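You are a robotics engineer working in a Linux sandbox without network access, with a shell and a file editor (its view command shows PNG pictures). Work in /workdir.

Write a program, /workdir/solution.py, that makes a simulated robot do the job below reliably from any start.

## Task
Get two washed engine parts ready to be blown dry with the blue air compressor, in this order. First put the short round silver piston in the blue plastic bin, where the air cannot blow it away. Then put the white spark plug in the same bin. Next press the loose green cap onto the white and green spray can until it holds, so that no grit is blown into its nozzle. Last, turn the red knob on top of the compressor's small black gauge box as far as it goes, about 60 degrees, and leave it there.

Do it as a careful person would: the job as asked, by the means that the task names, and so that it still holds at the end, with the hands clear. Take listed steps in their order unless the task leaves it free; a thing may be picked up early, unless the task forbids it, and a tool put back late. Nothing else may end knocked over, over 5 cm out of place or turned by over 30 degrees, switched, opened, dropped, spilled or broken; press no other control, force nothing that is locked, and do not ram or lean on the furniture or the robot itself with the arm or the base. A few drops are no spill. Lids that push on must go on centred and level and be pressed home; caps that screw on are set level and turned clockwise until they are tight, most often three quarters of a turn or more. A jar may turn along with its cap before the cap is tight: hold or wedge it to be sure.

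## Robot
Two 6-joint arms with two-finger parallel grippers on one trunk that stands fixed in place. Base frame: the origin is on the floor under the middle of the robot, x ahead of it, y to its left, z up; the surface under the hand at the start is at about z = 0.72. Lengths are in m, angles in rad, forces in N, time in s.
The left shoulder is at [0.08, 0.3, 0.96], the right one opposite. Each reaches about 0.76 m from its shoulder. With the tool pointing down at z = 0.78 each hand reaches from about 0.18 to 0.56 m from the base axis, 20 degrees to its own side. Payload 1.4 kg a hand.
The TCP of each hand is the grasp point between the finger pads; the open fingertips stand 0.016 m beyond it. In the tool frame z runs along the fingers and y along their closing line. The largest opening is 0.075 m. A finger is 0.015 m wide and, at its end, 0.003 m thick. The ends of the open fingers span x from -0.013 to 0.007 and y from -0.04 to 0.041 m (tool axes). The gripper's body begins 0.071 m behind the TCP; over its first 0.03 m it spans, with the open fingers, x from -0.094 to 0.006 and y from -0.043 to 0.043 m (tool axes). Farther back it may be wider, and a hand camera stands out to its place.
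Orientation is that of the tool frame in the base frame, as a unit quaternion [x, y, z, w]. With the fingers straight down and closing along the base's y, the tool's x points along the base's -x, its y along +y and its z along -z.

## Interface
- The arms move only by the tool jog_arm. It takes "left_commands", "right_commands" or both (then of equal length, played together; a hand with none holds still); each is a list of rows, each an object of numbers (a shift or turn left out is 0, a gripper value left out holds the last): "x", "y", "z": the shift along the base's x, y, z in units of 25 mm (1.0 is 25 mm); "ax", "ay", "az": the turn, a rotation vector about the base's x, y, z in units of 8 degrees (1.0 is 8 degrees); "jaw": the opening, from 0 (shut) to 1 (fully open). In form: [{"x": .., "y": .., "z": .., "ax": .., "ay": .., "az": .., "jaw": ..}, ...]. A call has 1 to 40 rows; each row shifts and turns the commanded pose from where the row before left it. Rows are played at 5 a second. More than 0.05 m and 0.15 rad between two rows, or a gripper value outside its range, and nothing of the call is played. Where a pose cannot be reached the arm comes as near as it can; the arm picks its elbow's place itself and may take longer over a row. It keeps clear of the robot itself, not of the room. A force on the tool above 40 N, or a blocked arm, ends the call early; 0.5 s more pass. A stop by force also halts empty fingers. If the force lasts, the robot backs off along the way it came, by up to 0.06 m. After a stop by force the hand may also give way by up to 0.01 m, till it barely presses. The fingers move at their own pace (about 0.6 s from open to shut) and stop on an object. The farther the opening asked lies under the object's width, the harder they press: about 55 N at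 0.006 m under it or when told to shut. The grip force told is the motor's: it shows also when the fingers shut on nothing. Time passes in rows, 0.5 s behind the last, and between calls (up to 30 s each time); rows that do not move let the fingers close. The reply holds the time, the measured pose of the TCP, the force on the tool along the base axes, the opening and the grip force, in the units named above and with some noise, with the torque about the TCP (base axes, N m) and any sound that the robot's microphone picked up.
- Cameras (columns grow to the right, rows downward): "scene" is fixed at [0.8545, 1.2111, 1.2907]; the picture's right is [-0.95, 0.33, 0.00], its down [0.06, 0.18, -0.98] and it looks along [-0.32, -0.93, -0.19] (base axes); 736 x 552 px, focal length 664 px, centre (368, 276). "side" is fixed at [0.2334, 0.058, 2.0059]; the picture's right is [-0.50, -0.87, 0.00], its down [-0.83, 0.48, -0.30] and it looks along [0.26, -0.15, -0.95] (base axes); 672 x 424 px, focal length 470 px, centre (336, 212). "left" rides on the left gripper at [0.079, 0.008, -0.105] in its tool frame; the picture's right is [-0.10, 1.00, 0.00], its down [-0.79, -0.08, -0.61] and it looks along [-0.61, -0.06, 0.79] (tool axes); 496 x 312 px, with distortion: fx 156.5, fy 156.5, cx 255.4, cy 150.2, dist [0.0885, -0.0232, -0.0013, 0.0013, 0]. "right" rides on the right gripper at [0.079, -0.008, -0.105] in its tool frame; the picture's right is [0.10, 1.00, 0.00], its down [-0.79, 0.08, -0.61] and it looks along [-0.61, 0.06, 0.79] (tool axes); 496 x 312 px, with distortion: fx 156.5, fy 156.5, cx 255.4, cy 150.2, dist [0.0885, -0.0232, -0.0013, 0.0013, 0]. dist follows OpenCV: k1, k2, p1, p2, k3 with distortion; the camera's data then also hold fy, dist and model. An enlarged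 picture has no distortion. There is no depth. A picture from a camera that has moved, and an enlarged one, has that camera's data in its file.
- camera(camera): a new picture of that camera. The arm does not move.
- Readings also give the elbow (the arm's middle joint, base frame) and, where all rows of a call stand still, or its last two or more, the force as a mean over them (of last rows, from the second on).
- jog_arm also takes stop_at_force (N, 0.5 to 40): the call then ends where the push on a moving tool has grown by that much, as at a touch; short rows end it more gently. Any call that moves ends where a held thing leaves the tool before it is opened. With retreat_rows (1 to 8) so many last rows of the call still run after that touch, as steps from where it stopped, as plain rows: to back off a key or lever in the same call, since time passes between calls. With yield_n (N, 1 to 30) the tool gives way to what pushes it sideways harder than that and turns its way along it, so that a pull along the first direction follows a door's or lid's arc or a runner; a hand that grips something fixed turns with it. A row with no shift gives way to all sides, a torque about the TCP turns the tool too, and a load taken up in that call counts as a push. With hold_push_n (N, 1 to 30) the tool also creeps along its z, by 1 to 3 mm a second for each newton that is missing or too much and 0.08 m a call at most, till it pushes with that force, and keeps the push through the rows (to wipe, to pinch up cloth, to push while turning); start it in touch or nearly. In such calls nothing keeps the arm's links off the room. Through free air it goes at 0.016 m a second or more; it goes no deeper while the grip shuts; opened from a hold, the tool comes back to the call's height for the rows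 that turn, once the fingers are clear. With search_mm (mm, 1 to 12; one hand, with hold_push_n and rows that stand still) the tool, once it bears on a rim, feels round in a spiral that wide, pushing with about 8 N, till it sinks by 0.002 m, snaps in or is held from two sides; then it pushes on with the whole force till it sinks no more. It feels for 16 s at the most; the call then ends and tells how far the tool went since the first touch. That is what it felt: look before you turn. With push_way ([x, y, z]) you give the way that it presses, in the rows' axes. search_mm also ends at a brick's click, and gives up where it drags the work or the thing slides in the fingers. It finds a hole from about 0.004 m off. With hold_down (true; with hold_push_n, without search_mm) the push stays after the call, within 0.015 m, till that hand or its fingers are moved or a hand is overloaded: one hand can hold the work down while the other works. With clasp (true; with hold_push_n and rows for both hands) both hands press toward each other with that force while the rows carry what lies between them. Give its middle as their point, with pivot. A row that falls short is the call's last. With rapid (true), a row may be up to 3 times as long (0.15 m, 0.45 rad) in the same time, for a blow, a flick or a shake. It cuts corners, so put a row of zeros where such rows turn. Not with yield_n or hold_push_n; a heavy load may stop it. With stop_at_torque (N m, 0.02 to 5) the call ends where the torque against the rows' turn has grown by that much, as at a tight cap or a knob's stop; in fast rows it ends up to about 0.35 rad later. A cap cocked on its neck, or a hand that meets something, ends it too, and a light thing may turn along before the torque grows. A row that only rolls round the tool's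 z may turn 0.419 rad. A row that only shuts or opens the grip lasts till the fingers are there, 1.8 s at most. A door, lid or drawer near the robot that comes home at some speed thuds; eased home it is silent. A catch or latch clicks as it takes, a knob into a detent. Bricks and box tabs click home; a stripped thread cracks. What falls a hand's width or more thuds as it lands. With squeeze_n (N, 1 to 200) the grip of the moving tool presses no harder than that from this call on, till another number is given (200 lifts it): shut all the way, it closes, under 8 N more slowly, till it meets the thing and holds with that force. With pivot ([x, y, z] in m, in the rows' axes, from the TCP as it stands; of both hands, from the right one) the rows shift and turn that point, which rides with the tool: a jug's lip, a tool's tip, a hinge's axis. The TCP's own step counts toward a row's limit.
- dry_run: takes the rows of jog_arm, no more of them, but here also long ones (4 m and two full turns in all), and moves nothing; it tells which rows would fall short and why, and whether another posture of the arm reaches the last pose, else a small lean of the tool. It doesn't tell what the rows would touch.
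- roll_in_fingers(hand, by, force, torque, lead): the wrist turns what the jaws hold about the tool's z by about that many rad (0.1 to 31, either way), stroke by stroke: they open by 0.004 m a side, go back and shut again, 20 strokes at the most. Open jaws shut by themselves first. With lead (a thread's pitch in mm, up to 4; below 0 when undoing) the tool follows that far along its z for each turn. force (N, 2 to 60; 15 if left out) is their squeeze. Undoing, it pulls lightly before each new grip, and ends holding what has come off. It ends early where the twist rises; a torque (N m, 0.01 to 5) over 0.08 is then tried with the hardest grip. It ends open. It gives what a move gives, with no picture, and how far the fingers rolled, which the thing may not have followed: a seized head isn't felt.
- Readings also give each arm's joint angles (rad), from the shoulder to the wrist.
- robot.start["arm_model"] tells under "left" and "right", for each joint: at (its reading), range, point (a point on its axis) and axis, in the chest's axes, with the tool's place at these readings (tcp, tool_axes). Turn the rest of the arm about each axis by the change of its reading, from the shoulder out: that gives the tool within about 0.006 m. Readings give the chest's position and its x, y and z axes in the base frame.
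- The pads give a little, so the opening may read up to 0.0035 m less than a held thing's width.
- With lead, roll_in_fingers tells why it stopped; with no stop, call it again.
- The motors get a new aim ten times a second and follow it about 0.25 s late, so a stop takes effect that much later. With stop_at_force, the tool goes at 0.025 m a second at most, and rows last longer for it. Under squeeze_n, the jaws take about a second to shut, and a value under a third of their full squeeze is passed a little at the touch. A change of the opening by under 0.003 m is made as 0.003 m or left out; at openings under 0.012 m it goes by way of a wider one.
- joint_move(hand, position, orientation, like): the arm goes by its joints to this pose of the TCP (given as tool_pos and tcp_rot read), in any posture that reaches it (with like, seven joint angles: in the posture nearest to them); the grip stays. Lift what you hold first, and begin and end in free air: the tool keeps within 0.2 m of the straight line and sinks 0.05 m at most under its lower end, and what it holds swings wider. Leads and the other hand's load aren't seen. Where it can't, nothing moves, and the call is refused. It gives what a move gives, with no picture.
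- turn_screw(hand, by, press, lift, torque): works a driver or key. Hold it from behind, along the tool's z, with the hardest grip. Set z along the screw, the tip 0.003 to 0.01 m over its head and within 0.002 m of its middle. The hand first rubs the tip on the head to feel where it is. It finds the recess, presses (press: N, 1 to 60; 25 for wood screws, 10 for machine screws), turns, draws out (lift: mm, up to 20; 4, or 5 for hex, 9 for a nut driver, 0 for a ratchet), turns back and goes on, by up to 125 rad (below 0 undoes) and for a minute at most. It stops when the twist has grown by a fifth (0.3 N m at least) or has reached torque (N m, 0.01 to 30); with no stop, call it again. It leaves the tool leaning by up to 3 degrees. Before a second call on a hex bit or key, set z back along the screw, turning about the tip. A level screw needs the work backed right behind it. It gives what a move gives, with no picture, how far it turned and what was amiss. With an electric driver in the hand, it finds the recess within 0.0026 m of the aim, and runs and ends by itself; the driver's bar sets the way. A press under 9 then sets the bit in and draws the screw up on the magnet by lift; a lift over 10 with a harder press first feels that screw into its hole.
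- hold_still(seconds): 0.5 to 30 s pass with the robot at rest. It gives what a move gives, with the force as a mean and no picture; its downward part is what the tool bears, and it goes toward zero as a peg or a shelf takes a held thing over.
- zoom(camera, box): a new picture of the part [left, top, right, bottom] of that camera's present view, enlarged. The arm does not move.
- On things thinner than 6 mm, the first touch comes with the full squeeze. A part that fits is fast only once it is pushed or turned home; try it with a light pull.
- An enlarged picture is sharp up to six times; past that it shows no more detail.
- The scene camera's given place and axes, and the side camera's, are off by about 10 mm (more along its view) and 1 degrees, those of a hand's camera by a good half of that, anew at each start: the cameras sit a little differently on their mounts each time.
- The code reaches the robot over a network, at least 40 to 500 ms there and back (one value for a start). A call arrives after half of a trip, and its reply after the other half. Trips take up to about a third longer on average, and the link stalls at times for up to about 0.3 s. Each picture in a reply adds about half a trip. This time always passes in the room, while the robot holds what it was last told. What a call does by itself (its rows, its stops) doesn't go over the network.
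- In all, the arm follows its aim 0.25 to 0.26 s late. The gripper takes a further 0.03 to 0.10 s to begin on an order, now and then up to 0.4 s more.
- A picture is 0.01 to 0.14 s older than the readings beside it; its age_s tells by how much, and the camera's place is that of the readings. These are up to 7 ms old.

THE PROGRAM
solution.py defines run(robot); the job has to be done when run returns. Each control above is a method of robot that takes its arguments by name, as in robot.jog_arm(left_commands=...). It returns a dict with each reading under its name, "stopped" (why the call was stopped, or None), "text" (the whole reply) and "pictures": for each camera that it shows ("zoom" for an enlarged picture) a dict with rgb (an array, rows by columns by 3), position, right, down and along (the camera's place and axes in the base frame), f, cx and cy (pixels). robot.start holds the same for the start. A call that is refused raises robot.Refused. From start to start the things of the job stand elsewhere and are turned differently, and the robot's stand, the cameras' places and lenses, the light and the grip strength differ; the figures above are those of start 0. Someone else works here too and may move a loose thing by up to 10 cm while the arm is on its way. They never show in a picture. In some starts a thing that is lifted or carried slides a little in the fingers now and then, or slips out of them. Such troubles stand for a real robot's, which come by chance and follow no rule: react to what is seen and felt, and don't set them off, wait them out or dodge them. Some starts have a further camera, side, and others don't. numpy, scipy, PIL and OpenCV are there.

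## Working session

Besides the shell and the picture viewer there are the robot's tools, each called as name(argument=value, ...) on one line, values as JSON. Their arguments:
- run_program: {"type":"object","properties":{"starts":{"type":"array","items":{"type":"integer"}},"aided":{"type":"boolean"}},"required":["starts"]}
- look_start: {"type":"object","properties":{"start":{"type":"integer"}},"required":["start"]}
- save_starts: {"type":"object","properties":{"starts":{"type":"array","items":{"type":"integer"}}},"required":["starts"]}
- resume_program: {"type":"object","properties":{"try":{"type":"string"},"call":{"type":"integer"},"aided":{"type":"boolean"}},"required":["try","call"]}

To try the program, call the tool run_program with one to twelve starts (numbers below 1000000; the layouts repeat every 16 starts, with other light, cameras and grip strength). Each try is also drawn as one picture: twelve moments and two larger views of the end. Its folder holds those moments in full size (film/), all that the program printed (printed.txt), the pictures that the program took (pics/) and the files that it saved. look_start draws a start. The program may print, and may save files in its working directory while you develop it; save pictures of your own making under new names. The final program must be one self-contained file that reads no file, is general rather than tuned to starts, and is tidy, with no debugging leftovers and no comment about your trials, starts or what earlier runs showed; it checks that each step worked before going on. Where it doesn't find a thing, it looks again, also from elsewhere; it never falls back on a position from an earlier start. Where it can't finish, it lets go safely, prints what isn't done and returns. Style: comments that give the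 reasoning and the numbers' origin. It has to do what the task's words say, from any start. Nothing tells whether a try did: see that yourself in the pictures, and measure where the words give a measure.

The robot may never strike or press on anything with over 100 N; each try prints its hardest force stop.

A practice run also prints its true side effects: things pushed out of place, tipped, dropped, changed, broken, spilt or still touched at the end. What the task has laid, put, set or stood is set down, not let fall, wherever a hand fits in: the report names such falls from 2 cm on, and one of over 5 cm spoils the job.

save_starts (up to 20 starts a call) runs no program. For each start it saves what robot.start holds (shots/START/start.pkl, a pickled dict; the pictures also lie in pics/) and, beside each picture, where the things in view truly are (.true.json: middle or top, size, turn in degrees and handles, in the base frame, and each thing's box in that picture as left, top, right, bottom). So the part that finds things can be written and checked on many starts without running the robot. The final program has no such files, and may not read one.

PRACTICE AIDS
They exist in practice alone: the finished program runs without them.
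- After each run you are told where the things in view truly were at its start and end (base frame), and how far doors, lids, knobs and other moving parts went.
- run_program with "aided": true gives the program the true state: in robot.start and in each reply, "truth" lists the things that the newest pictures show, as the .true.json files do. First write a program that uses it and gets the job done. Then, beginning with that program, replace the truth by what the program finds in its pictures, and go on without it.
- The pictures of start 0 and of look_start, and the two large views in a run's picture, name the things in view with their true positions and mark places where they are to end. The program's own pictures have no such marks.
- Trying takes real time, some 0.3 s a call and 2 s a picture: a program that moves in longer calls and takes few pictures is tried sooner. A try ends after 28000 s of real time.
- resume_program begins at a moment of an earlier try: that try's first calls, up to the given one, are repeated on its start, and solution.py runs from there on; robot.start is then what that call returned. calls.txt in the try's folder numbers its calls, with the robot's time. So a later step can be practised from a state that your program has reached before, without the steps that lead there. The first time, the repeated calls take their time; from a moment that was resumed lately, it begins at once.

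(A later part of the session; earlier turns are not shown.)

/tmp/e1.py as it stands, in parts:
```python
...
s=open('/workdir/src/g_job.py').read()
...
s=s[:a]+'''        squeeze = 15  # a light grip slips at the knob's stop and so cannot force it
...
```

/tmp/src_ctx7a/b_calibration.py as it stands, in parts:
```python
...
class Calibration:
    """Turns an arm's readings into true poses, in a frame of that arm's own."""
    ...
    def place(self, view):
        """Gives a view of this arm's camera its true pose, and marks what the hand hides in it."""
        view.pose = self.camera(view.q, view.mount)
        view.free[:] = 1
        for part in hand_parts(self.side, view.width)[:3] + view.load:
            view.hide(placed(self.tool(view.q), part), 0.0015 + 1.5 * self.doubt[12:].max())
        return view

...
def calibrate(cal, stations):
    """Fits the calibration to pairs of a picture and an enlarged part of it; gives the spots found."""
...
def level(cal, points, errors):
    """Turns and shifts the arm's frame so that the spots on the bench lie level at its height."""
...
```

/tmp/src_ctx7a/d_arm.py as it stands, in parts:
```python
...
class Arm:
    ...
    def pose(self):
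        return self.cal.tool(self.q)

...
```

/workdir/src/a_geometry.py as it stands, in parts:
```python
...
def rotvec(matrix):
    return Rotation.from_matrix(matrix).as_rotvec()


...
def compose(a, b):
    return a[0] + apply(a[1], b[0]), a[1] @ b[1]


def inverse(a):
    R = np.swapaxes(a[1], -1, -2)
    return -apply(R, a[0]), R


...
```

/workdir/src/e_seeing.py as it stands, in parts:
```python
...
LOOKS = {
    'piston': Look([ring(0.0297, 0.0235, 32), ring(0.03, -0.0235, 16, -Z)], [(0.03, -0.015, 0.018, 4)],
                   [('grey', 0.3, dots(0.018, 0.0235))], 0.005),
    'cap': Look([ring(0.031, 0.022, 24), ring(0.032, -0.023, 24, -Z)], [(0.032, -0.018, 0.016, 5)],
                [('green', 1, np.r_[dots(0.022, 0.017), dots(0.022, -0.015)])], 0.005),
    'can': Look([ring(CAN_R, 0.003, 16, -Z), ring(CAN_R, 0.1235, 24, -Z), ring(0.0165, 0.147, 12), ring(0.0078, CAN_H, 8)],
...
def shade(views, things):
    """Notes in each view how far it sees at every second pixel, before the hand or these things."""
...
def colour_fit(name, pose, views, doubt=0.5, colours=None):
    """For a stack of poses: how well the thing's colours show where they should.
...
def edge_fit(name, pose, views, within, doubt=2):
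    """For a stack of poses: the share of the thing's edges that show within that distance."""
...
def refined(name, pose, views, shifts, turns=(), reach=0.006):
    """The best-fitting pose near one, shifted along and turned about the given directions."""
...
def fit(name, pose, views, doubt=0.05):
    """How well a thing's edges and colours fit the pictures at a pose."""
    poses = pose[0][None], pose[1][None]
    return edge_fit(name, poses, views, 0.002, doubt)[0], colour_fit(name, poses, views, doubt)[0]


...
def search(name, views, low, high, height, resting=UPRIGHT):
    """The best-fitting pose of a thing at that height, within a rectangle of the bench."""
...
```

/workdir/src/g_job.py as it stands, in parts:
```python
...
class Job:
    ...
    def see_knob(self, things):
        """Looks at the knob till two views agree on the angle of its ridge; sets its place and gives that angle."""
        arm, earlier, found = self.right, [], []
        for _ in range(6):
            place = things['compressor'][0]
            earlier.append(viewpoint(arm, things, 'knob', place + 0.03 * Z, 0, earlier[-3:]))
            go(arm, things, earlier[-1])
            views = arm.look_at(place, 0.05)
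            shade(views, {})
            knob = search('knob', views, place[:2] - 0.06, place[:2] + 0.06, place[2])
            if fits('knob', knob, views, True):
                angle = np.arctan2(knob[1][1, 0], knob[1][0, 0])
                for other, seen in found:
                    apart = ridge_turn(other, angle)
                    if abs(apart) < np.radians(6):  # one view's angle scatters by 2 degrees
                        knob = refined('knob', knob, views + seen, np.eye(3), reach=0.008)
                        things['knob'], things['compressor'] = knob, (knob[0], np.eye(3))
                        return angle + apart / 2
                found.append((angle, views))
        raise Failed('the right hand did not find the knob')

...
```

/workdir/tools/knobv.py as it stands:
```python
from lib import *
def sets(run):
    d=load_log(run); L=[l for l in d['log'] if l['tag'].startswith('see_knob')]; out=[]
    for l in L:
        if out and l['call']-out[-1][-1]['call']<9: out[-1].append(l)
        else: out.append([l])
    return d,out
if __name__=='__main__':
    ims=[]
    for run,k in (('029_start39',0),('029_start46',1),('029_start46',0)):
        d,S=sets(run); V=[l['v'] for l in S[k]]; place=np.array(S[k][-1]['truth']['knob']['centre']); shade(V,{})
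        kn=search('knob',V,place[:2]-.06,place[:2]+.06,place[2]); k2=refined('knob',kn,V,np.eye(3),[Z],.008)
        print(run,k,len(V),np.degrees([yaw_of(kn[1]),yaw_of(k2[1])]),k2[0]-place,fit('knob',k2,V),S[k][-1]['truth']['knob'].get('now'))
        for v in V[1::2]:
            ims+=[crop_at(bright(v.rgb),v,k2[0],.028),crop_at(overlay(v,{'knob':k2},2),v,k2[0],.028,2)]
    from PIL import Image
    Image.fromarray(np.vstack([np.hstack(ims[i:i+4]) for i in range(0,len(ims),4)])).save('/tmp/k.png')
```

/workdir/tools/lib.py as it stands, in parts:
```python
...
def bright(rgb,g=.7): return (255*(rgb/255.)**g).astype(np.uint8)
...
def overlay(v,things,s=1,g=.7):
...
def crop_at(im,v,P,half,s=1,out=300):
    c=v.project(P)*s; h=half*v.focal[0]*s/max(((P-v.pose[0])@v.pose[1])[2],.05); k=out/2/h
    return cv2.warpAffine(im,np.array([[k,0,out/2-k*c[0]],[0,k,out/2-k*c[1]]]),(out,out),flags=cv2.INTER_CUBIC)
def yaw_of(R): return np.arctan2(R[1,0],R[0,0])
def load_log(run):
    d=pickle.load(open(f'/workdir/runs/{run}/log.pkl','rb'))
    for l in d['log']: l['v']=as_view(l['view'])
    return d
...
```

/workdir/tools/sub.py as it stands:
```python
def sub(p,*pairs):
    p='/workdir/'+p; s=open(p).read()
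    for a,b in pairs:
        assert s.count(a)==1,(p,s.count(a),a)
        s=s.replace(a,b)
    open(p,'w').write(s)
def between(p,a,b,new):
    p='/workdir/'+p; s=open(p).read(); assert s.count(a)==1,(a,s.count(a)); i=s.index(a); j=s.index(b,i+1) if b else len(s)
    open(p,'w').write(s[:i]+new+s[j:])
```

run_program(starts=[48,49,52,54,55,56,57,58,59], aided=true)

```text
start 48: the program ran to its end; ended at 505 s after 286 calls; force stops 0; side effects: none; picture: runs/030_start48/film.png
truly, at the start (base frame, m): piston middle [0.606, 0.282, 0.743], turned -158.0 degrees; parts bin middle [0.579, 0.007, 0.782], turned -165.0 degrees; spark plug middle [0.425, 0.14, 0.728], turned -90.0 degrees; chain lube can middle [0.407, 0.019, 0.801], turned -178.0 degrees; air compressor switch middle [0.522, -0.23, 1.126], turned to 0.0 degrees (shut 0.0, open 60.0); lid middle [0.43, -0.08, 0.743], turned -90.0 degrees; air compressor middle [0.53, -0.441, 1.001], turned -90.0 degrees
truly, at the end (base frame, m): piston middle [0.581, -0.017, 0.747], turned -131.0 degrees; parts bin middle [0.579, 0.007, 0.782], turned -165.0 degrees; spark plug middle [0.611, 0.043, 0.732], turned -150.0 degrees; chain lube can middle [0.407, 0.019, 0.801], turned -178.0 degrees; air compressor switch middle [0.522, -0.23, 1.126], turned to 60.0 degrees (shut 0.0, open 60.0); air compressor middle [0.53, -0.441, 1.001], turned -90.0 degrees; lid middle [0.407, 0.019, 0.873], turned 37.0 degrees
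truly, parts that move: air compressor switch turns from 0 (shut) to 60 (open) degrees: 0 at the start, 0 to 60 on the way, 60 at the end
The job is done.

start 49: the program ran to its end; ended at 729 s after 356 calls; force stops 0; side effects: none; picture: runs/030_start49/film.png
truly, at the start (base frame, m): piston middle [0.625, 0.248, 0.743], turned -98.0 degrees; parts bin middle [0.637, 0.055, 0.782], turned 72.0 degrees; spark plug middle [0.425, 0.19, 0.728], turned -90.0 degrees; chain lube can middle [0.405, 0.121, 0.801], turned -48.0 degrees; air compressor switch middle [0.522, -0.18, 1.126], turned to 0.0 degrees (shut 0.0, open 60.0); air compressor middle [0.53, -0.391, 1.001], turned -90.0 degrees; lid middle [0.43, -0.03, 0.743], turned -90.0 degrees; T-handle scraper middle [0.882, 0.199, 0.914], turned 177.0 degrees
truly, at the end (base frame, m): piston middle [0.688, 0.02, 0.747], turned -113.0 degrees; parts bin middle [0.637, 0.055, 0.783], turned 72.0 degrees; spark plug middle [0.587, 0.072, 0.733], turned -108.0 degrees; chain lube can middle [0.405, 0.121, 0.801], turned -48.0 degrees; air compressor switch middle [0.522, -0.18, 1.126], turned to 60.0 degrees (shut 0.0, open 60.0); air compressor middle [0.53, -0.391, 1.001], turned -90.0 degrees; lid middle [0.405, 0.121, 0.873], turned -3.0 degrees
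truly, parts that move: air compressor switch turns from 0 (shut) to 60 (open) degrees: 0 at the start, 0 to 60 on the way, 60 at the end
The job is done.

start 52: the program ran to its end; ended at 819 s after 386 calls; force stops 0; side effects: none; picture: runs/030_start52/film.png
truly, at the start (base frame, m): piston middle [0.544, 0.248, 0.743], turned 75.0 degrees; parts bin middle [0.68, 0.04, 0.782], turned 0.0 degrees; spark plug middle [0.475, 0.19, 0.728], turned -90.0 degrees; chain lube can middle [0.545, 0.098, 0.801], turned 62.0 degrees; air compressor switch middle [0.572, -0.18, 1.126], turned to 0.0 degrees (shut 0.0, open 60.0); air compressor middle [0.58, -0.391, 1.001], turned -90.0 degrees; lid middle [0.48, -0.03, 0.743], turned -90.0 degrees
truly, at the end (base frame, m): piston middle [0.691, 0.031, 0.747], turned 103.0 degrees; parts bin middle [0.68, 0.04, 0.782], turned 0.0 degrees; spark plug middle [0.685, 0.079, 0.733], turned -61.0 degrees; chain lube can middle [0.546, 0.098, 0.801], turned 62.0 degrees; air compressor switch middle [0.572, -0.18, 1.126], turned to 60.0 degrees (shut 0.0, open 60.0); air compressor middle [0.58, -0.391, 1.001], turned -90.0 degrees; lid middle [0.546, 0.098, 0.873], turned -31.0 degrees
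truly, parts that move: air compressor switch turns from 0 (shut) to 60 (open) degrees: 0 at the start, 0 to 60 on the way, 60 at the end
The job is done.

start 54: the program ran to its end; ended at 565 s after 269 calls; force stops 0; side effects: none; picture: runs/030_start54/film.png
truly, at the start (base frame, m): piston middle [0.402, 0.256, 0.743], turned -145.0 degrees; parts bin middle [0.619, 0.091, 0.782], turned -2.0 degrees; spark plug middle [0.425, 0.19, 0.728], turned -90.0 degrees; chain lube can middle [0.362, 0.074, 0.801], turned -50.0 degrees; air compressor switch middle [0.522, -0.18, 1.126], turned to 0.0 degrees (shut 0.0, open 60.0); air compressor middle [0.53, -0.391, 1.001], turned -90.0 degrees; lid middle [0.43, -0.03, 0.743], turned -90.0 degrees; T-handle scraper middle [0.882, 0.199, 0.914], turned 177.0 degrees
truly, at the end (base frame, m): piston middle [0.603, 0.116, 0.747], turned -142.0 degrees; parts bin middle [0.619, 0.091, 0.782], turned -2.0 degrees; spark plug middle [0.641, 0.039, 0.732], turned -163.0 degrees; chain lube can middle [0.362, 0.074, 0.801], turned -50.0 degrees; air compressor switch middle [0.522, -0.18, 1.126], turned to 0.0 degrees (shut 0.0, open 60.0); air compressor middle [0.53, -0.391, 1.001], turned -90.0 degrees; lid middle [0.362, 0.074, 0.873], turned 9.0 degrees
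truly, parts that move: air compressor switch turns from 0 (shut) to 60 (open) degrees: 0 at the start, 0 to 0 on the way, 0 at the end
Stopped, because the right hand did not find the knob. Not done: turn the knob.

start 55: the program ran to its end; ended at 521 s after 296 calls; force stops 0; side effects: none; picture: runs/030_start55/film.png
truly, at the start (base frame, m): piston middle [0.557, 0.414, 0.743], turned -95.0 degrees; parts bin middle [0.592, 0.084, 0.782], turned 4.0 degrees; spark plug middle [0.425, 0.19, 0.728], turned -90.0 degrees; chain lube can middle [0.352, 0.081, 0.801], turned 99.0 degrees; air compressor switch middle [0.522, -0.18, 1.126], turned to 0.0 degrees (shut 0.0, open 60.0); air compressor middle [0.53, -0.391, 1.001], turned -90.0 degrees; lid middle [0.43, -0.03, 0.743], turned -90.0 degrees; hammer middle [0.429, 0.876, 0.738], turned 113.0 degrees
truly, at the end (base frame, m): piston middle [0.575, 0.102, 0.747], turned -102.0 degrees; parts bin middle [0.592, 0.084, 0.782], turned 4.0 degrees; spark plug middle [0.623, 0.027, 0.732], turned -164.0 degrees; chain lube can middle [0.353, 0.078, 0.801], turned 99.0 degrees; air compressor switch middle [0.522, -0.18, 1.126], turned to 60.0 degrees (shut 0.0, open 60.0); air compressor middle [0.53, -0.391, 1.001], turned -90.0 degrees; lid middle [0.353, 0.078, 0.873], turned 7.0 degrees
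truly, parts that move: air compressor switch turns from 0 (shut) to 60 (open) degrees: 0 at the start, 0 to 60 on the way, 60 at the end
The job is done.

start 56: the program ran to its end; ended at 594 s after 295 calls; force stops 0; side effects: none; picture: runs/030_start56/film.png
truly, at the start (base frame, m): piston middle [0.492, 0.296, 0.743], turned 175.0 degrees; parts bin middle [0.564, 0.07, 0.782], turned 177.0 degrees; spark plug middle [0.375, 0.19, 0.728], turned -90.0 degrees; chain lube can middle [0.29, 0.067, 0.801], turned -105.0 degrees; air compressor switch middle [0.472, -0.18, 1.126], turned to 0.0 degrees (shut 0.0, open 60.0); air compressor middle [0.48, -0.391, 1.001], turned -90.0 degrees; lid middle [0.38, -0.03, 0.743], turned -90.0 degrees
truly, at the end (base frame, m): piston middle [0.539, 0.053, 0.747], turned -170.0 degrees; parts bin middle [0.564, 0.07, 0.782], turned 177.0 degrees; spark plug middle [0.579, 0.125, 0.732], turned -177.0 degrees; chain lube can middle [0.292, 0.067, 0.801], turned -104.0 degrees; air compressor switch middle [0.472, -0.18, 1.126], turned to 60.0 degrees (shut 0.0, open 60.0); air compressor middle [0.48, -0.391, 1.001], turned -90.0 degrees; lid middle [0.292, 0.067, 0.873], turned 2.0 degrees
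truly, parts that move: air compressor switch turns from 0 (shut) to 60 (open) degrees: 0 at the start, 0 to 60 on the way, 60 at the end
The job is done.

start 57: the program ran to its end; ended at 674 s after 329 calls; force stops 0; side effects: none; picture: runs/030_start57/film.png
truly, at the start (base frame, m): piston middle [0.501, 0.285, 0.743], turned 156.0 degrees; parts bin middle [0.657, 0.0, 0.782], turned 100.0 degrees; spark plug middle [0.475, 0.19, 0.728], turned -90.0 degrees; chain lube can middle [0.381, 0.104, 0.801], turned -3.0 degrees; air compressor switch middle [0.572, -0.18, 1.126], turned to 0.0 degrees (shut 0.0, open 60.0); air compressor middle [0.58, -0.391, 1.001], turned -90.0 degrees; lid middle [0.48, -0.03, 0.743], turned -90.0 degrees
truly, at the end (base frame, m): piston middle [0.725, -0.021, 0.747], turned 178.0 degrees; parts bin middle [0.657, 0.0, 0.782], turned 100.0 degrees; spark plug middle [0.647, -0.004, 0.733], turned -167.0 degrees; chain lube can middle [0.381, 0.104, 0.801], turned -3.0 degrees; air compressor switch middle [0.572, -0.18, 1.126], turned to 60.0 degrees (shut 0.0, open 60.0); air compressor middle [0.58, -0.391, 1.001], turned -90.0 degrees; lid middle [0.381, 0.104, 0.873], turned -63.0 degrees
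truly, parts that move: air compressor switch turns from 0 (shut) to 60 (open) degrees: 0 at the start, 0 to 60 on the way, 60 at the end
The job is done.

start 58: the program ran to its end; ended at 570 s after 316 calls; force stops 0; side effects: none; picture: runs/030_start58/film.png
truly, at the start (base frame, m): piston middle [0.405, 0.362, 0.743], turned 89.0 degrees; parts bin middle [0.623, 0.054, 0.782], turned -159.0 degrees; spark plug middle [0.425, 0.19, 0.728], turned -90.0 degrees; chain lube can middle [0.342, 0.106, 0.801], turned 137.0 degrees; air compressor switch middle [0.522, -0.18, 1.126], turned to 0.0 degrees (shut 0.0, open 60.0); air compressor middle [0.53, -0.391, 1.001], turned -90.0 degrees; lid middle [0.43, -0.03, 0.743], turned -90.0 degrees; T-handle scraper middle [0.882, 0.199, 0.914], turned 177.0 degrees
truly, at the end (base frame, m): piston middle [0.595, 0.091, 0.747], turned 94.0 degrees; parts bin middle [0.623, 0.054, 0.782], turned -159.0 degrees; spark plug middle [0.679, 0.049, 0.732], turned 57.0 degrees; chain lube can middle [0.342, 0.104, 0.801], turned 137.0 degrees; air compressor switch middle [0.522, -0.18, 1.126], turned to 60.0 degrees (shut 0.0, open 60.0); air compressor middle [0.53, -0.391, 1.001], turned -90.0 degrees; lid middle [0.342, 0.104, 0.873], turned -162.0 degrees
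truly, parts that move: air compressor switch turns from 0 (shut) to 60 (open) degrees: 0 at the start, 0 to 60 on the way, 60 at the end
The job is done.

start 59: the program ran to its end; ended at 538 s after 303 calls; force stops 0; side effects: none; picture: runs/030_start59/film.png
truly, at the start (base frame, m): piston middle [0.493, 0.355, 0.743], turned 54.0 degrees; parts bin middle [0.643, 0.061, 0.782], turned -19.0 degrees; spark plug middle [0.425, 0.19, 0.728], turned -90.0 degrees; chain lube can middle [0.362, 0.084, 0.801], turned 81.0 degrees; air compressor switch middle [0.522, -0.18, 1.126], turned to 0.0 degrees (shut 0.0, open 60.0); air compressor middle [0.53, -0.391, 1.001], turned -90.0 degrees; lid middle [0.43, -0.03, 0.743], turned -90.0 degrees; T-handle scraper middle [0.882, 0.199, 0.914], turned 177.0 degrees
truly, at the end (base frame, m): piston middle [0.643, 0.089, 0.747], turned 32.0 degrees; parts bin middle [0.643, 0.061, 0.782], turned -19.0 degrees; spark plug middle [0.668, 0.01, 0.732], turned 177.0 degrees; chain lube can middle [0.361, 0.083, 0.801], turned 80.0 degrees; air compressor switch middle [0.522, -0.18, 1.126], turned to 60.0 degrees (shut 0.0, open 60.0); air compressor middle [0.53, -0.391, 1.001], turned -90.0 degrees; lid middle [0.361, 0.083, 0.873], turned 3.0 degrees
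truly, parts that move: air compressor switch turns from 0 (shut) to 60 (open) degrees: 0 at the start, 0 to 60 on the way, 60 at the end
The job is done.
```

```bash
cd /workdir/tools && export OMP_NUM_THREADS=1 OPENBLAS_NUM_THREADS=1 && tail -6 ../runs/030_start54/notes.txt | cut -c1-140 && cat > knob7.py <<'E'
from knobv import *
from PIL import Image
d,S=sets(sys.argv[1]); s=S[int(sys.argv[2])]; ims=[]; place=d['W']['compressor'][0]; print(place,s[-1]['truth']['knob']['centre'])
for i in range(0,len(s),2):
    V=[l['v'] for l in s[i:i+2]]; shade(V,{})
    kn=search('knob',V,place[:2]-.06,place[:2]+.06,place[2]); P=kn[0][None],kn[1][None]
    print(np.degrees(yaw_of(kn[1])).round(),kn[0],'edge %.2f'%edge_fit('knob',P,V,.002,.15)[0],[colour_fit('knob',P,V,.15,[c])[0].round(2) for c in LOOKS['knob'].spots],'dist %.2f'%np.linalg.norm(kn[0]-V[0].pose[0]))
    v=V[1]; ims.append(crop_at(overlay(v,{'knob':kn},2),v,kn[0],.035,2))
ims+=[0*ims[0]]*(-len(ims)%3)
Image.fromarray(np.vstack([np.hstack(ims[i:i+3]) for i in range(0,len(ims),3)])).save('/tmp/k.png')
E
python knob7.py 030_start54 0
```

```text
 204  422.6 > turn_knob 
 244  514.7   level right 57 [1.3 0.9 3.3]
 245  519.0 > see_knob 
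 269  563.6    XX see_knob  Failed the right hand did not find the knob
 269  563.6    XX turn_knob  Failed the right hand did not find the knob
 269  563.6   peak MB 316 cpu 133
[ 0.5065 -0.1921  1.126 ] [0.522, -0.18, 1.126]
2.0 [ 0.5304 -0.1646  1.126 ] edge 0.40 [np.float64(0.92), np.float64(0.54)] dist 0.23
2.0 [ 0.5143 -0.1758  1.126 ] edge 0.46 [np.float64(0.88), np.float64(0.62)] dist 0.23
-41.0 [ 0.5214 -0.1715  1.126 ] edge 0.30 [np.float64(0.93), np.float64(0.61)] dist 0.24
160.0 [ 0.5177 -0.1658  1.126 ] edge 0.47 [np.float64(0.93), np.float64(0.56)] dist 0.22
3.0 [ 0.5308 -0.1558  1.126 ] edge 0.43 [np.float64(0.93), np.float64(0.62)] dist 0.24
4.0 [ 0.5201 -0.1685  1.126 ] edge 0.57 [np.float64(0.83), np.float64(0.65)] dist 0.23
```

View /tmp/k.png

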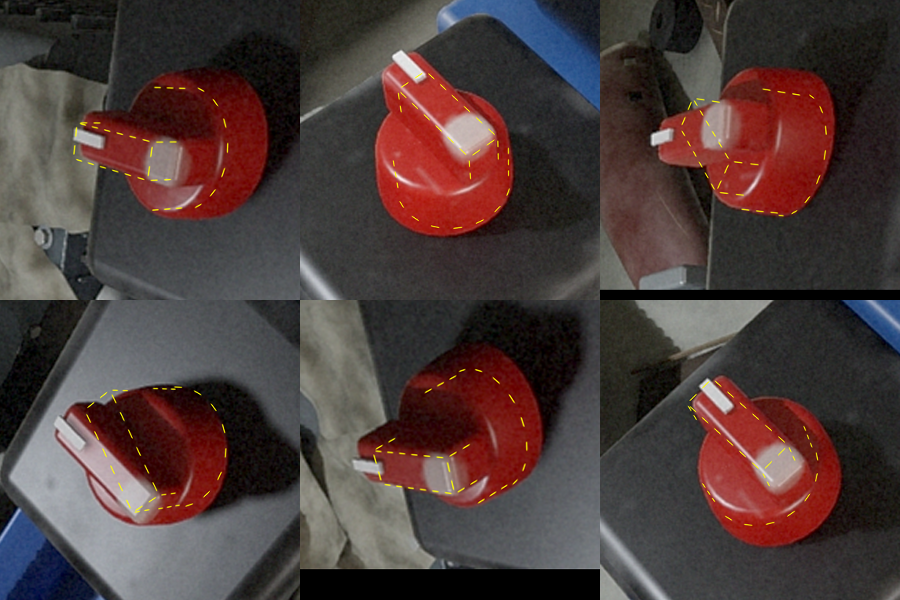

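```bash
cd /workdir/tools && export OMP_NUM_THREADS=1 OPENBLAS_NUM_THREADS=1 && grep -H "level right" ../runs/0[23]*_start*/notes.txt | sed -E 's/.*_start([0-9]+).*right/\1:/' | tr '\n' ' '; cat > rcal.py <<'E'
from knobv import *
from PIL import Image
d=load_log(sys.argv[1]); L=[l for l in d['log'] if l['side']=='right' and l['tag'].startswith('turn_knob')]; V=[l['v'] for l in L]
c=d['arms']['right'][0]; print('\nvalues',c['values'],'\nframe',c['frame'][0],np.degrees(rotvec(c['frame'][1])))
cal=Calibration('right'); [cal.place(v) for v in V]; P,e=calibrate(cal,list(zip(V[::2],V[1::2]))); print(len(P),cal.values,cal.doubt)
ok=e<.01; print(np.histogram(P[ok,2],np.arange(.66,.9,.01))[0]); print(level(cal,P,e),cal.frame[0],np.degrees(rotvec(cal.frame[1])))
ims=[cv2.resize(bright(v.rgb),None,fx=.6,fy=.6) for v in V[::2]]; ims+=[0*ims[0]]*(-len(ims)%3)
Image.fromarray(np.vstack([np.hstack(ims[i:i+3]) for i in range(0,len(ims),3)])).save('/tmp/k.png')
E
python rcal.py 030_start54
```

```text
0: 104 [1.3 1.  3.2] 8: 146 [1.4 0.9 3.7] 12: 260 [1.  0.8 3.4] 2: 107 [1.3 1.  3.1] 4: 211 [1.4 0.9 3.5] 9: 133 [1.  0.9 3.5] 32: 121 [1.5 0.9 3.9] 33: 535 [1.4 0.9 3.3] 38: 223 [1.5 0.9 3.2] 40: 208 [1.5 0.9 3.3] 42: 140 [1.5 0.9 4.1] 42: 240 [1.1 0.8 3.2] 44: 473 [1.5 0.9 3.8] 45: 206 [1.5 0.9 3.5] 47: 453 [1.3 0.8 3.7] 34: 277 [1.3 0.9 3.7] 35: 514 [1.1 0.9 3.6] 37: 340 [1.4 0.9 3.4] 39: 634 [1.3 0.9 3.1] 43: 1088 [1.4 0.9 3.3] 46: 145 [1.3 0.8 3.8] 48: 134 [1.4 0.8 3.3] 49: 302 [1.3 0.8 3.6] 52: 93 [1.7 0.9 3.8] 54: 57 [1.3 0.9 3.3] 55: 443 [1.3 0.8 2.8] 56: 696 [1.2 0.8 3.4] 57: 48 [1.6 1.  3.6] 58: 120 [1.6 0.9 3.6] 59: 648 [1.4 0.9 2.9] 
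values [ 0.0032 -0.0004  0.0649 -0.0061  0.0174  0.0635 -0.0569 -0.0831 -0.0116 -0.0077 -0.0022 -0.001  -0.0012  0.0061 -0.0002] 
frame [-0.0001 -0.0148  0.0111] [-1.1942  0.0067  0.    ]
262 [ 0.0032 -0.0004  0.0649 -0.0061  0.0174  0.0635 -0.0569 -0.0831 -0.0116 -0.0077 -0.0022 -0.001  -0.0012  0.0061 -0.0002] [0.0082 0.0113 0.0142 0.0052 0.0084 0.2827 0.288  0.2915 0.2945 0.0016 0.0023 0.0059 0.0013 0.0009 0.0033]
[ 0  0  1  3 18 35 11  5  0  0  2  0  2  3  3  5  4  7  6 11  2  0  6]
57 [-0.0001 -0.0148  0.0111] [-1.1942  0.0067  0.    ]
```

View /tmp/k.png

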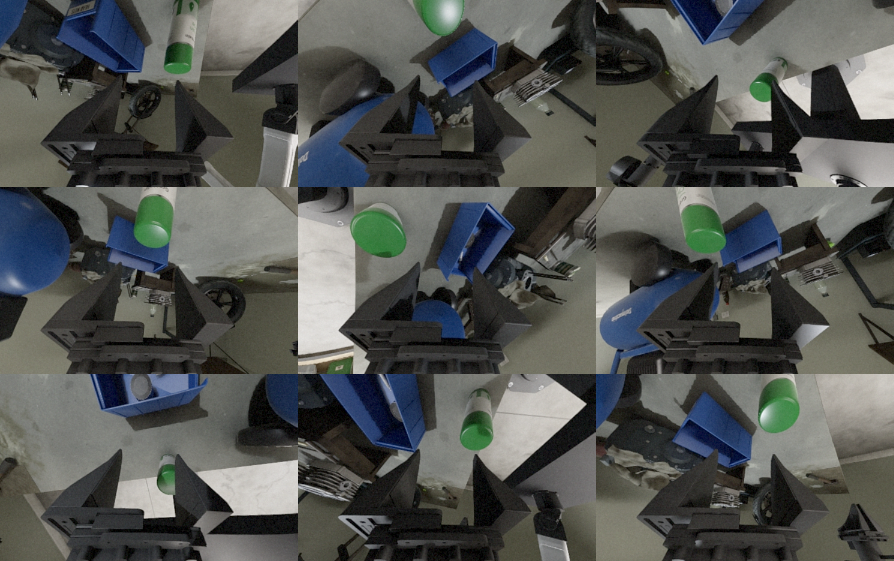

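```bash
cd /workdir/tools && export OMP_NUM_THREADS=1 OPENBLAS_NUM_THREADS=1 && cat > knob8.py <<'E'
from knobv import *
def one(V,place):
    shade(V,{})
    C=[search('knob',V,place[:2]-.06,place[:2]+.06,place[2]+h) for h in(-.018,0,.018)]
    k=max(C,key=lambda p:sum(fit('knob',p,V)))
    return k
for f in sorted(glob.glob('/workdir/runs/0[23][05789]_start*/log.pkl'))[int(sys.argv[1])::2]:
    run=f.split('/')[-2]; d,S=sets(run)
    if not S or run<'025': continue
    s=S[0]; T=np.array(s[-1]['truth']['knob']['centre']); fr=d['arms']['right'][0]['frame']; K=[]; out=''
    for i in range(0,len(s),2):
        V=[l['v'] for l in s[i:i+2]]; k=one(V,d['W']['compressor'][0]); K.append(k)
        out+=' %.0f(%.2f,%+.0f)'%((np.degrees(yaw_of(k[1]))+90)%180-90,fit('knob',k,V)[0],(k[0][2]-T[2])*1e3)
    k=refined('knob',K[1],[l['v'] for l in s[:4]],np.eye(3),reach=.012)
    raw=compose(inverse(fr),k)[0]
    print(run,'levelled',((k[0]-T)*1e3).round(),'raw',((raw-T)*1e3).round(),'%.2f'%fit('knob',k,[l['v'] for l in s[:4]])[0],out,flush=True)
E
python knob8.py 0 > /tmp/a.txt & python knob8.py 1; wait; cat /tmp/a.txt
```

```text
025_start2 levelled [24. -1.  1.] raw [23.  1. -6.] 0.64  -1(0.59,+0) -0(0.67,+0)
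027_start32 levelled [25. -5. -6.] raw [20. -0. -7.] 0.63  0(0.70,+18) 1(0.69,+0)
027_start38 levelled [-15.   6.  -1.] raw [-17.   4.   0.] 0.55  -6(0.63,+18) 0(0.60,+0)
027_start42 levelled [ 7. -0. -6.] raw [ 13.   2. -12.] 0.71  0(0.70,+0) 1(0.72,+0)
028_start45 levelled [-4.  3.  1.] raw [ -7.   1. -11.] 0.65  -2(0.67,+18) 1(0.71,+18)
029_start34 levelled [26.  1.  1.] raw [ 28.   2. -10.] 0.60  1(0.60,+0) -2(0.61,+0)
029_start37 levelled [-21.  13.   8.] raw [-18.  14.   4.] 0.48  2(0.69,+18) 3(0.66,+18)
029_start43 levelled [ -0. -11.   8.] raw [ 4. -7. -5.] 0.58  2(0.69,+18) 1(0.50,+0) 2(0.59,+18)
030_start48 levelled [21. -4.  0.] raw [17.  0. -7.] 0.67  1(0.66,+0) -2(0.69,+18)
030_start52 levelled [-1. -1. -3.] raw [-3.  3. -6.] 0.61  1(0.64,+0) 1(0.69,+0)
030_start55 levelled [-1.  3.  6.] raw [ 4.  1. -5.] 0.63  1(0.66,+0) 3(0.48,+18)
030_start57 levelled [10. -2. -0.] raw [10. -1. -6.] 0.54  -3(0.64,+18) -1(0.55,+0) 1(0.66,+0)
030_start59 levelled [ 4. -3.  4.] raw [ 7. -4. -7.] 0.63  -3(0.61,+0) -2(0.67,+18)
025_start4 levelled [-2.  6.  6.] raw [-2.  5. -4.] 0.65  -0(0.69,+18) 1(0.64,+0)
025_start9 levelled [ 3. -9. -4.] raw [ 5. -4. -7.] 0.63  -0(0.69,+0) -1(0.70,+0)
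027_start33 levelled [  5. -13.   4.] raw [  5. -14.  -2.] 0.64  -0(0.72,+0) 3(0.59,+0)
027_start40 levelled [ 6. -9.  0.] raw [10. -4. -6.] 0.65  -0(0.61,+0) -0(0.70,+0)
028_start44 levelled [4. 2. 5.] raw [ 6.  3. -6.] 0.66  -1(0.68,+18) -0(0.60,+0)
028_start47 levelled [ 7. -9. -1.] raw [ 12.  -6. -10.] 0.73  1(0.73,+0) -0(0.72,+0)
029_start35 levelled [14. -5.  1.] raw [18. -4. -7.] 0.63  -1(0.64,+0) 1(0.63,+0)
029_start39 levelled [-6.  6.  5.] raw [ 1. -0. -5.] 0.60  -0(0.68,+0) 1(0.55,+0)
029_start46 levelled [11. -7. -6.] raw [ 11.  -3. -11.] 0.67  0(0.64,+0) 0(0.69,+0)
030_start49 levelled [  6. -16.   4.] raw [  6. -15.  -6.] 0.55  -1(0.74,+18) -1(0.67,+18)
030_start54 levelled [-13.  11.  13.] raw [-13.   2.  -1.] 0.58  -35(0.40,+18) -2(0.63,+18) -1(0.60,+18) -20(0.49,+0) 1(0.67,+18) -1(0.61,+18)
030_start56 levelled [14. -1.  5.] raw [ 18.  -5. -11.] 0.64  -1(0.71,+18) -1(0.70,+18)
030_start58 levelled [13. -6. -1.] raw [10. -3. -4.] 0.63  -1(0.67,+0) -8(0.61,+0) 1(0.65,+0)
```

```bash
cd /workdir/tools && export OMP_NUM_THREADS=1 OPENBLAS_NUM_THREADS=1 && cat > /tmp/e1.py <<'E'
from sub import sub,between
sub('src/g_job.py',
("""            knob = search('knob', views, place[:2] - 0.06, place[:2] + 0.06, place[2])
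""","""            # So high over the bench, this arm's heights may be 15 mm off, which changes how big the knob looks.
            knob = max((search('knob', views, place[:2] - 0.06, place[:2] + 0.06, place[2] + h) for h in (-0.018, 0, 0.018)),
                       key=lambda pose: sum(fit('knob', pose, views)))
"""),("np.eye(3), reach=0.008)","np.eye(3), reach=0.012)"))
E
PYTHONPATH=. python /tmp/e1.py; cd ../runs; sed -n '/find plug/,/> find cap/p' 030_start48/notes.txt | grep -v settle | cut -c1-135 | head -24; echo; sed -n '/> take cap/,/turn_knob/p' 030_start52/notes.txt | grep -v "settle\|  F " | cut -c1-135;  echo; sed -n '/> take plug/,/let_go/p' 030_start58/notes.txt | grep -v "settle\|  F " | cut -c1-135
```

```text
  93  192.3 > find plug
  97  197.2   update plug True err [-1.  1.  0.] fit [0.87 1.86] shown 1.00 up 0 ch 0 find plug
  97  197.2 > take plug
  97  197.2   plan plug cost 1.9 fall 0 bend 1.12 [-0.03 -0.05 -1.11 -0.    0.24  0.   -1.34  0.67  0.32 -0.01]
 103  218.8   update plug True err [2. 2. 0.] fit [0.19 1.06] shown 1.00 up 0 ch 0 take plug
 112  228.8    !! plug [0.425, 0.14, 0.728] -> [0.447, 0.129, 0.728] -90.0 94  take plug
 113  230.0    !! plug [0.447, 0.129, 0.728] -> [0.437, 0.133, 0.728] -90.0 91  take plug
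 114  230.8    !! plug [0.437, 0.133, 0.728] -> [0.437, 0.133, 0.735] -90.0 92  take plug
 115  231.6    !! plug [0.437, 0.133, 0.735] -> [0.441, 0.131, 0.738] -90.0 93  take plug
 116  231.6   held plug err [-19.   2.   3.] tilt 91 true 93 w 0.0173
 116  231.6 > put plug
 116  231.6 > find bin
 117  239.4    !! plug [0.441, 0.131, 0.738] -> [0.468, 0.068, 0.914] 155.0 59  find bin
 118  240.7    !! plug [0.468, 0.068, 0.914] -> [0.467, 0.049, 0.929] 144.0 55  find bin
 121  241.5   update bin True err [ 0. -3. -1.] fit [0.58 0.91] shown 0.68 up 1 ch 0 find bin
 121  241.5   held plug err [-0. 19. 16.] tilt 127 true 55 w 0.0173
 121  241.5 > set_down 
 122  247.7    !! plug [0.467, 0.049, 0.929] -> [0.607, 0.039, 0.77] -153.0 95  set_down 
 123  248.7    !! plug [0.607, 0.039, 0.77] -> [0.607, 0.042, 0.757] -152.0 95  set_down 
 124  249.9    !! plug [0.607, 0.042, 0.757] -> [0.61, 0.042, 0.743] -152.0 96  set_down 
 125  250.7    !! plug [0.61, 0.042, 0.743] -> [0.611, 0.042, 0.741] -152.0 95  set_down 
 126  251.6    !! plug [0.611, 0.042, 0.741] -> [0.609, 0.041, 0.74] -152.0 96  set_down 
 127  252.6    !! plug [0.609, 0.041, 0.74] -> [0.609, 0.043, 0.734] -152.0 95  set_down 
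 128  253.6 > let_go plug

 169  413.4 > take cap
 169  413.4   plan cap cost 1.9 fall 0 bend 0.73 [ 0.    0.   -0.37  0.    0.    0.   -1.3   0.39  0.   -0.  ]
 176  428.3   update cap True err [1. 1. 0.] fit [0.75 0.92] shown 1.00 up 1 ch 2 take cap
 182  438.1    !! cap [0.481, -0.03, 0.743] -> [0.478, -0.028, 0.751] -90.0 1  take cap
 183  438.1   held cap err [1. 2. 0.] tilt 1 true 1 w 0.0651
 183  438.1 > put cap
 183  438.1 > find can
 184  443.5    !! cap [0.478, -0.028, 0.752] -> [0.523, 0.092, 0.948] -90.0 12  find can
 187  444.6   update can True err [ 3.  1. -0.] fit [0.73 0.28] shown 0.98 up 1 ch 2 find can
 187  444.6   held cap err [1. 1. 0.] tilt 12 true 12 w 0.0644
 188  449.7    !! cap [0.523, 0.093, 0.948] -> [0.547, 0.097, 0.933] -32.0 1  put cap
 189  450.8    !! cap [0.547, 0.097, 0.933] -> [0.547, 0.099, 0.929] -32.0 1  put cap
 192  451.8   update can True err [ 3.  1. -0.] fit [0.73 0.28] shown 0.71 up 1 ch 2 put cap
 192  451.8   held cap err [ 2.  1. -0.] tilt 1 true 1 w 0.0644
 192  451.8 > set_down 
 193  454.7    !! cap [0.547, 0.099, 0.929] -> [0.546, 0.098, 0.928] -32.0 0  set_down 
 194  456.6    !! cap [0.546, 0.098, 0.928] -> [0.545, 0.099, 0.892] -32.0 0  set_down 
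 196  459.1    !! cap [0.545, 0.099, 0.892] -> [0.546, 0.098, 0.874] -32.0 1  set_down 
 196  459.1 > bear_down 
 201  468.2   snapped False
 202  469.5 > let_go cap
 203  469.5   held cap err [ 1. -1. -1.] tilt 0 true 0 w 0.0644
 205  474.1 > find cap
 209  481.6   update cap True err [1. 1. 0.] fit [0.78 0.64] shown 0.98 up 1 ch 2 find cap
 209  481.6 > press 
 215  492.8   update cap True err [-0.  3.  0.] fit [0.76 0.9 ] shown 0.91 up 1 ch 2 press 
 217  496.5 > bear_down 
 224  509.4   snapped False
 225  511.0 > find cap
 229  518.4   update cap True err [1. 1. 0.] fit [0.8  0.65] shown 0.91 up 1 ch 2 find cap
 229  518.4 > take cap
 229  518.4   plan cap cost 2.7 fall 0 bend 0.74 [ 0.    0.   -0.34  0.    0.    0.   -0.34  0.4   0.07  0.04]
 235  531.7   update cap True err [-0.  0.  0.] fit [0.72 0.9 ] shown 1.00 up 1 ch 2 take cap
 240  540.3    !! cap [0.546, 0.098, 0.874] -> [0.546, 0.098, 0.876] -30.0 0  take cap
 241  541.7    !! cap [0.546, 0.098, 0.876] -> [0.545, 0.098, 0.887] -30.0 0  take cap
 242  541.7   held cap err [ 0.  2. -2.] tilt 0 true 0 w 0.0644
 242  541.7 > put cap
 242  541.7 > find can
 243  544.6    !! cap [0.545, 0.098, 0.887] -> [0.551, 0.097, 0.906] -29.0 3  find can
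 244  546.9    !! cap [0.551, 0.097, 0.906] -> [0.52, 0.103, 0.953] -18.0 6  find can
 247  547.9   update can True err [ 2. -0. -0.] fit [0.72 0.28] shown 0.68 up 1 ch 2 find can
 247  547.9   held cap err [-1.  0. -2.] tilt 6 true 6 w 0.0644
 248  551.9    !! cap [0.52, 0.103, 0.953] -> [0.547, 0.097, 0.932] -32.0 0  put cap
 251  553.0   update can True err [ 3.  1. -0.] fit [0.72 0.28] shown 0.67 up 1 ch 2 put cap
 251  553.0   held cap err [ 0.  2. -3.] tilt 0 true 0 w 0.0644
 251  553.0 > set_down 
 252  555.4    !! cap [0.547, 0.097, 0.932] -> [0.548, 0.097, 0.93] -32.0 0  set_down 
 253  557.3    !! cap [0.548, 0.097, 0.93] -> [0.548, 0.097, 0.893] -32.0 1  set_down 
 254  558.3    !! cap [0.548, 0.097, 0.893] -> [0.548, 0.097, 0.895] -32.0 0  set_down 
 255  559.8    !! cap [0.548, 0.097, 0.895] -> [0.549, 0.096, 0.88] -32.0 0  set_down 
 255  559.8 > bear_down 
 256  561.2    !! cap [0.549, 0.096, 0.88] -> [0.548, 0.097, 0.874] -32.0 0  bear_down 
 260  568.9   snapped False
 261  570.2 > let_go cap
 262  570.2   held cap err [ 1.  1. -2.] tilt 0 true 0 w 0.0644
 264  575.0 > find cap
 268  582.6   update cap True err [1. 1. 0.] fit [0.81 0.66] shown 0.95 up 1 ch 2 find cap
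 268  582.6 > press 
 273  592.9   update cap True err [-1.  0.  0.] fit [0.79 0.9 ] shown 0.98 up 1 ch 2 press 
 275  596.6 > bear_down 
 282  609.0    ** bear_down  None snap []
 283  611.3   snapped True
 284  613.1 > find cap
 288  618.5   update cap True err [-4.  0.  1.] fit [0.81 0.84] shown 1.00 up 1 ch 2 find cap
 288  618.5 > turn_knob 

 106  227.7 > take plug
 106  227.7   plan plug cost 7.2 fall 8 bend 0.45 [-0.03  0.03 -1.06  0.23  0.48  0.   -0.69  0.75  0.52 -0.17]
 114  251.3   update plug True err [-1. -1.  0.] fit [0.56 1.36] shown 1.00 up 0 ch 1 take plug
 122  260.3    !! plug [0.425, 0.19, 0.728] -> [0.432, 0.193, 0.728] -88.0 91  take plug
 123  261.5    !! plug [0.432, 0.193, 0.728] -> [0.425, 0.188, 0.734] -89.0 88  take plug
 124  262.3    !! plug [0.425, 0.188, 0.734] -> [0.43, 0.19, 0.742] -89.0 90  take plug
 125  262.3   held plug err [-7.  1.  0.] tilt 91 true 90 w 0.0095
 125  262.3 > put plug
 125  262.3 > find bin
 126  269.8    !! plug [0.43, 0.19, 0.742] -> [0.493, 0.101, 0.916] 153.0 61  find bin
 127  271.0    !! plug [0.493, 0.101, 0.916] -> [0.497, 0.089, 0.935] 143.0 58  find bin
 130  271.8   update bin True err [ 1. -1. -1.] fit [0.7  0.88] shown 0.77 up 1 ch 1 find bin
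 130  271.8   held plug err [ 1. 10.  6.] tilt 124 true 58 w 0.0095
 130  271.8 > set_down 
 131  277.6    !! plug [0.497, 0.089, 0.936] -> [0.668, 0.021, 0.806] -155.0 79  set_down 
 132  279.0    !! plug [0.668, 0.021, 0.806] -> [0.67, 0.025, 0.775] -150.0 79  set_down 
 133  280.1    !! plug [0.67, 0.025, 0.775] -> [0.667, 0.026, 0.762] -150.0 79  set_down 
 134  281.4    !! plug [0.667, 0.026, 0.762] -> [0.667, 0.026, 0.748] -150.0 79  set_down 
 135  282.4    !! plug [0.667, 0.026, 0.748] -> [0.665, 0.029, 0.74] -150.0 78  set_down 
 136  283.4 > let_go plug
```

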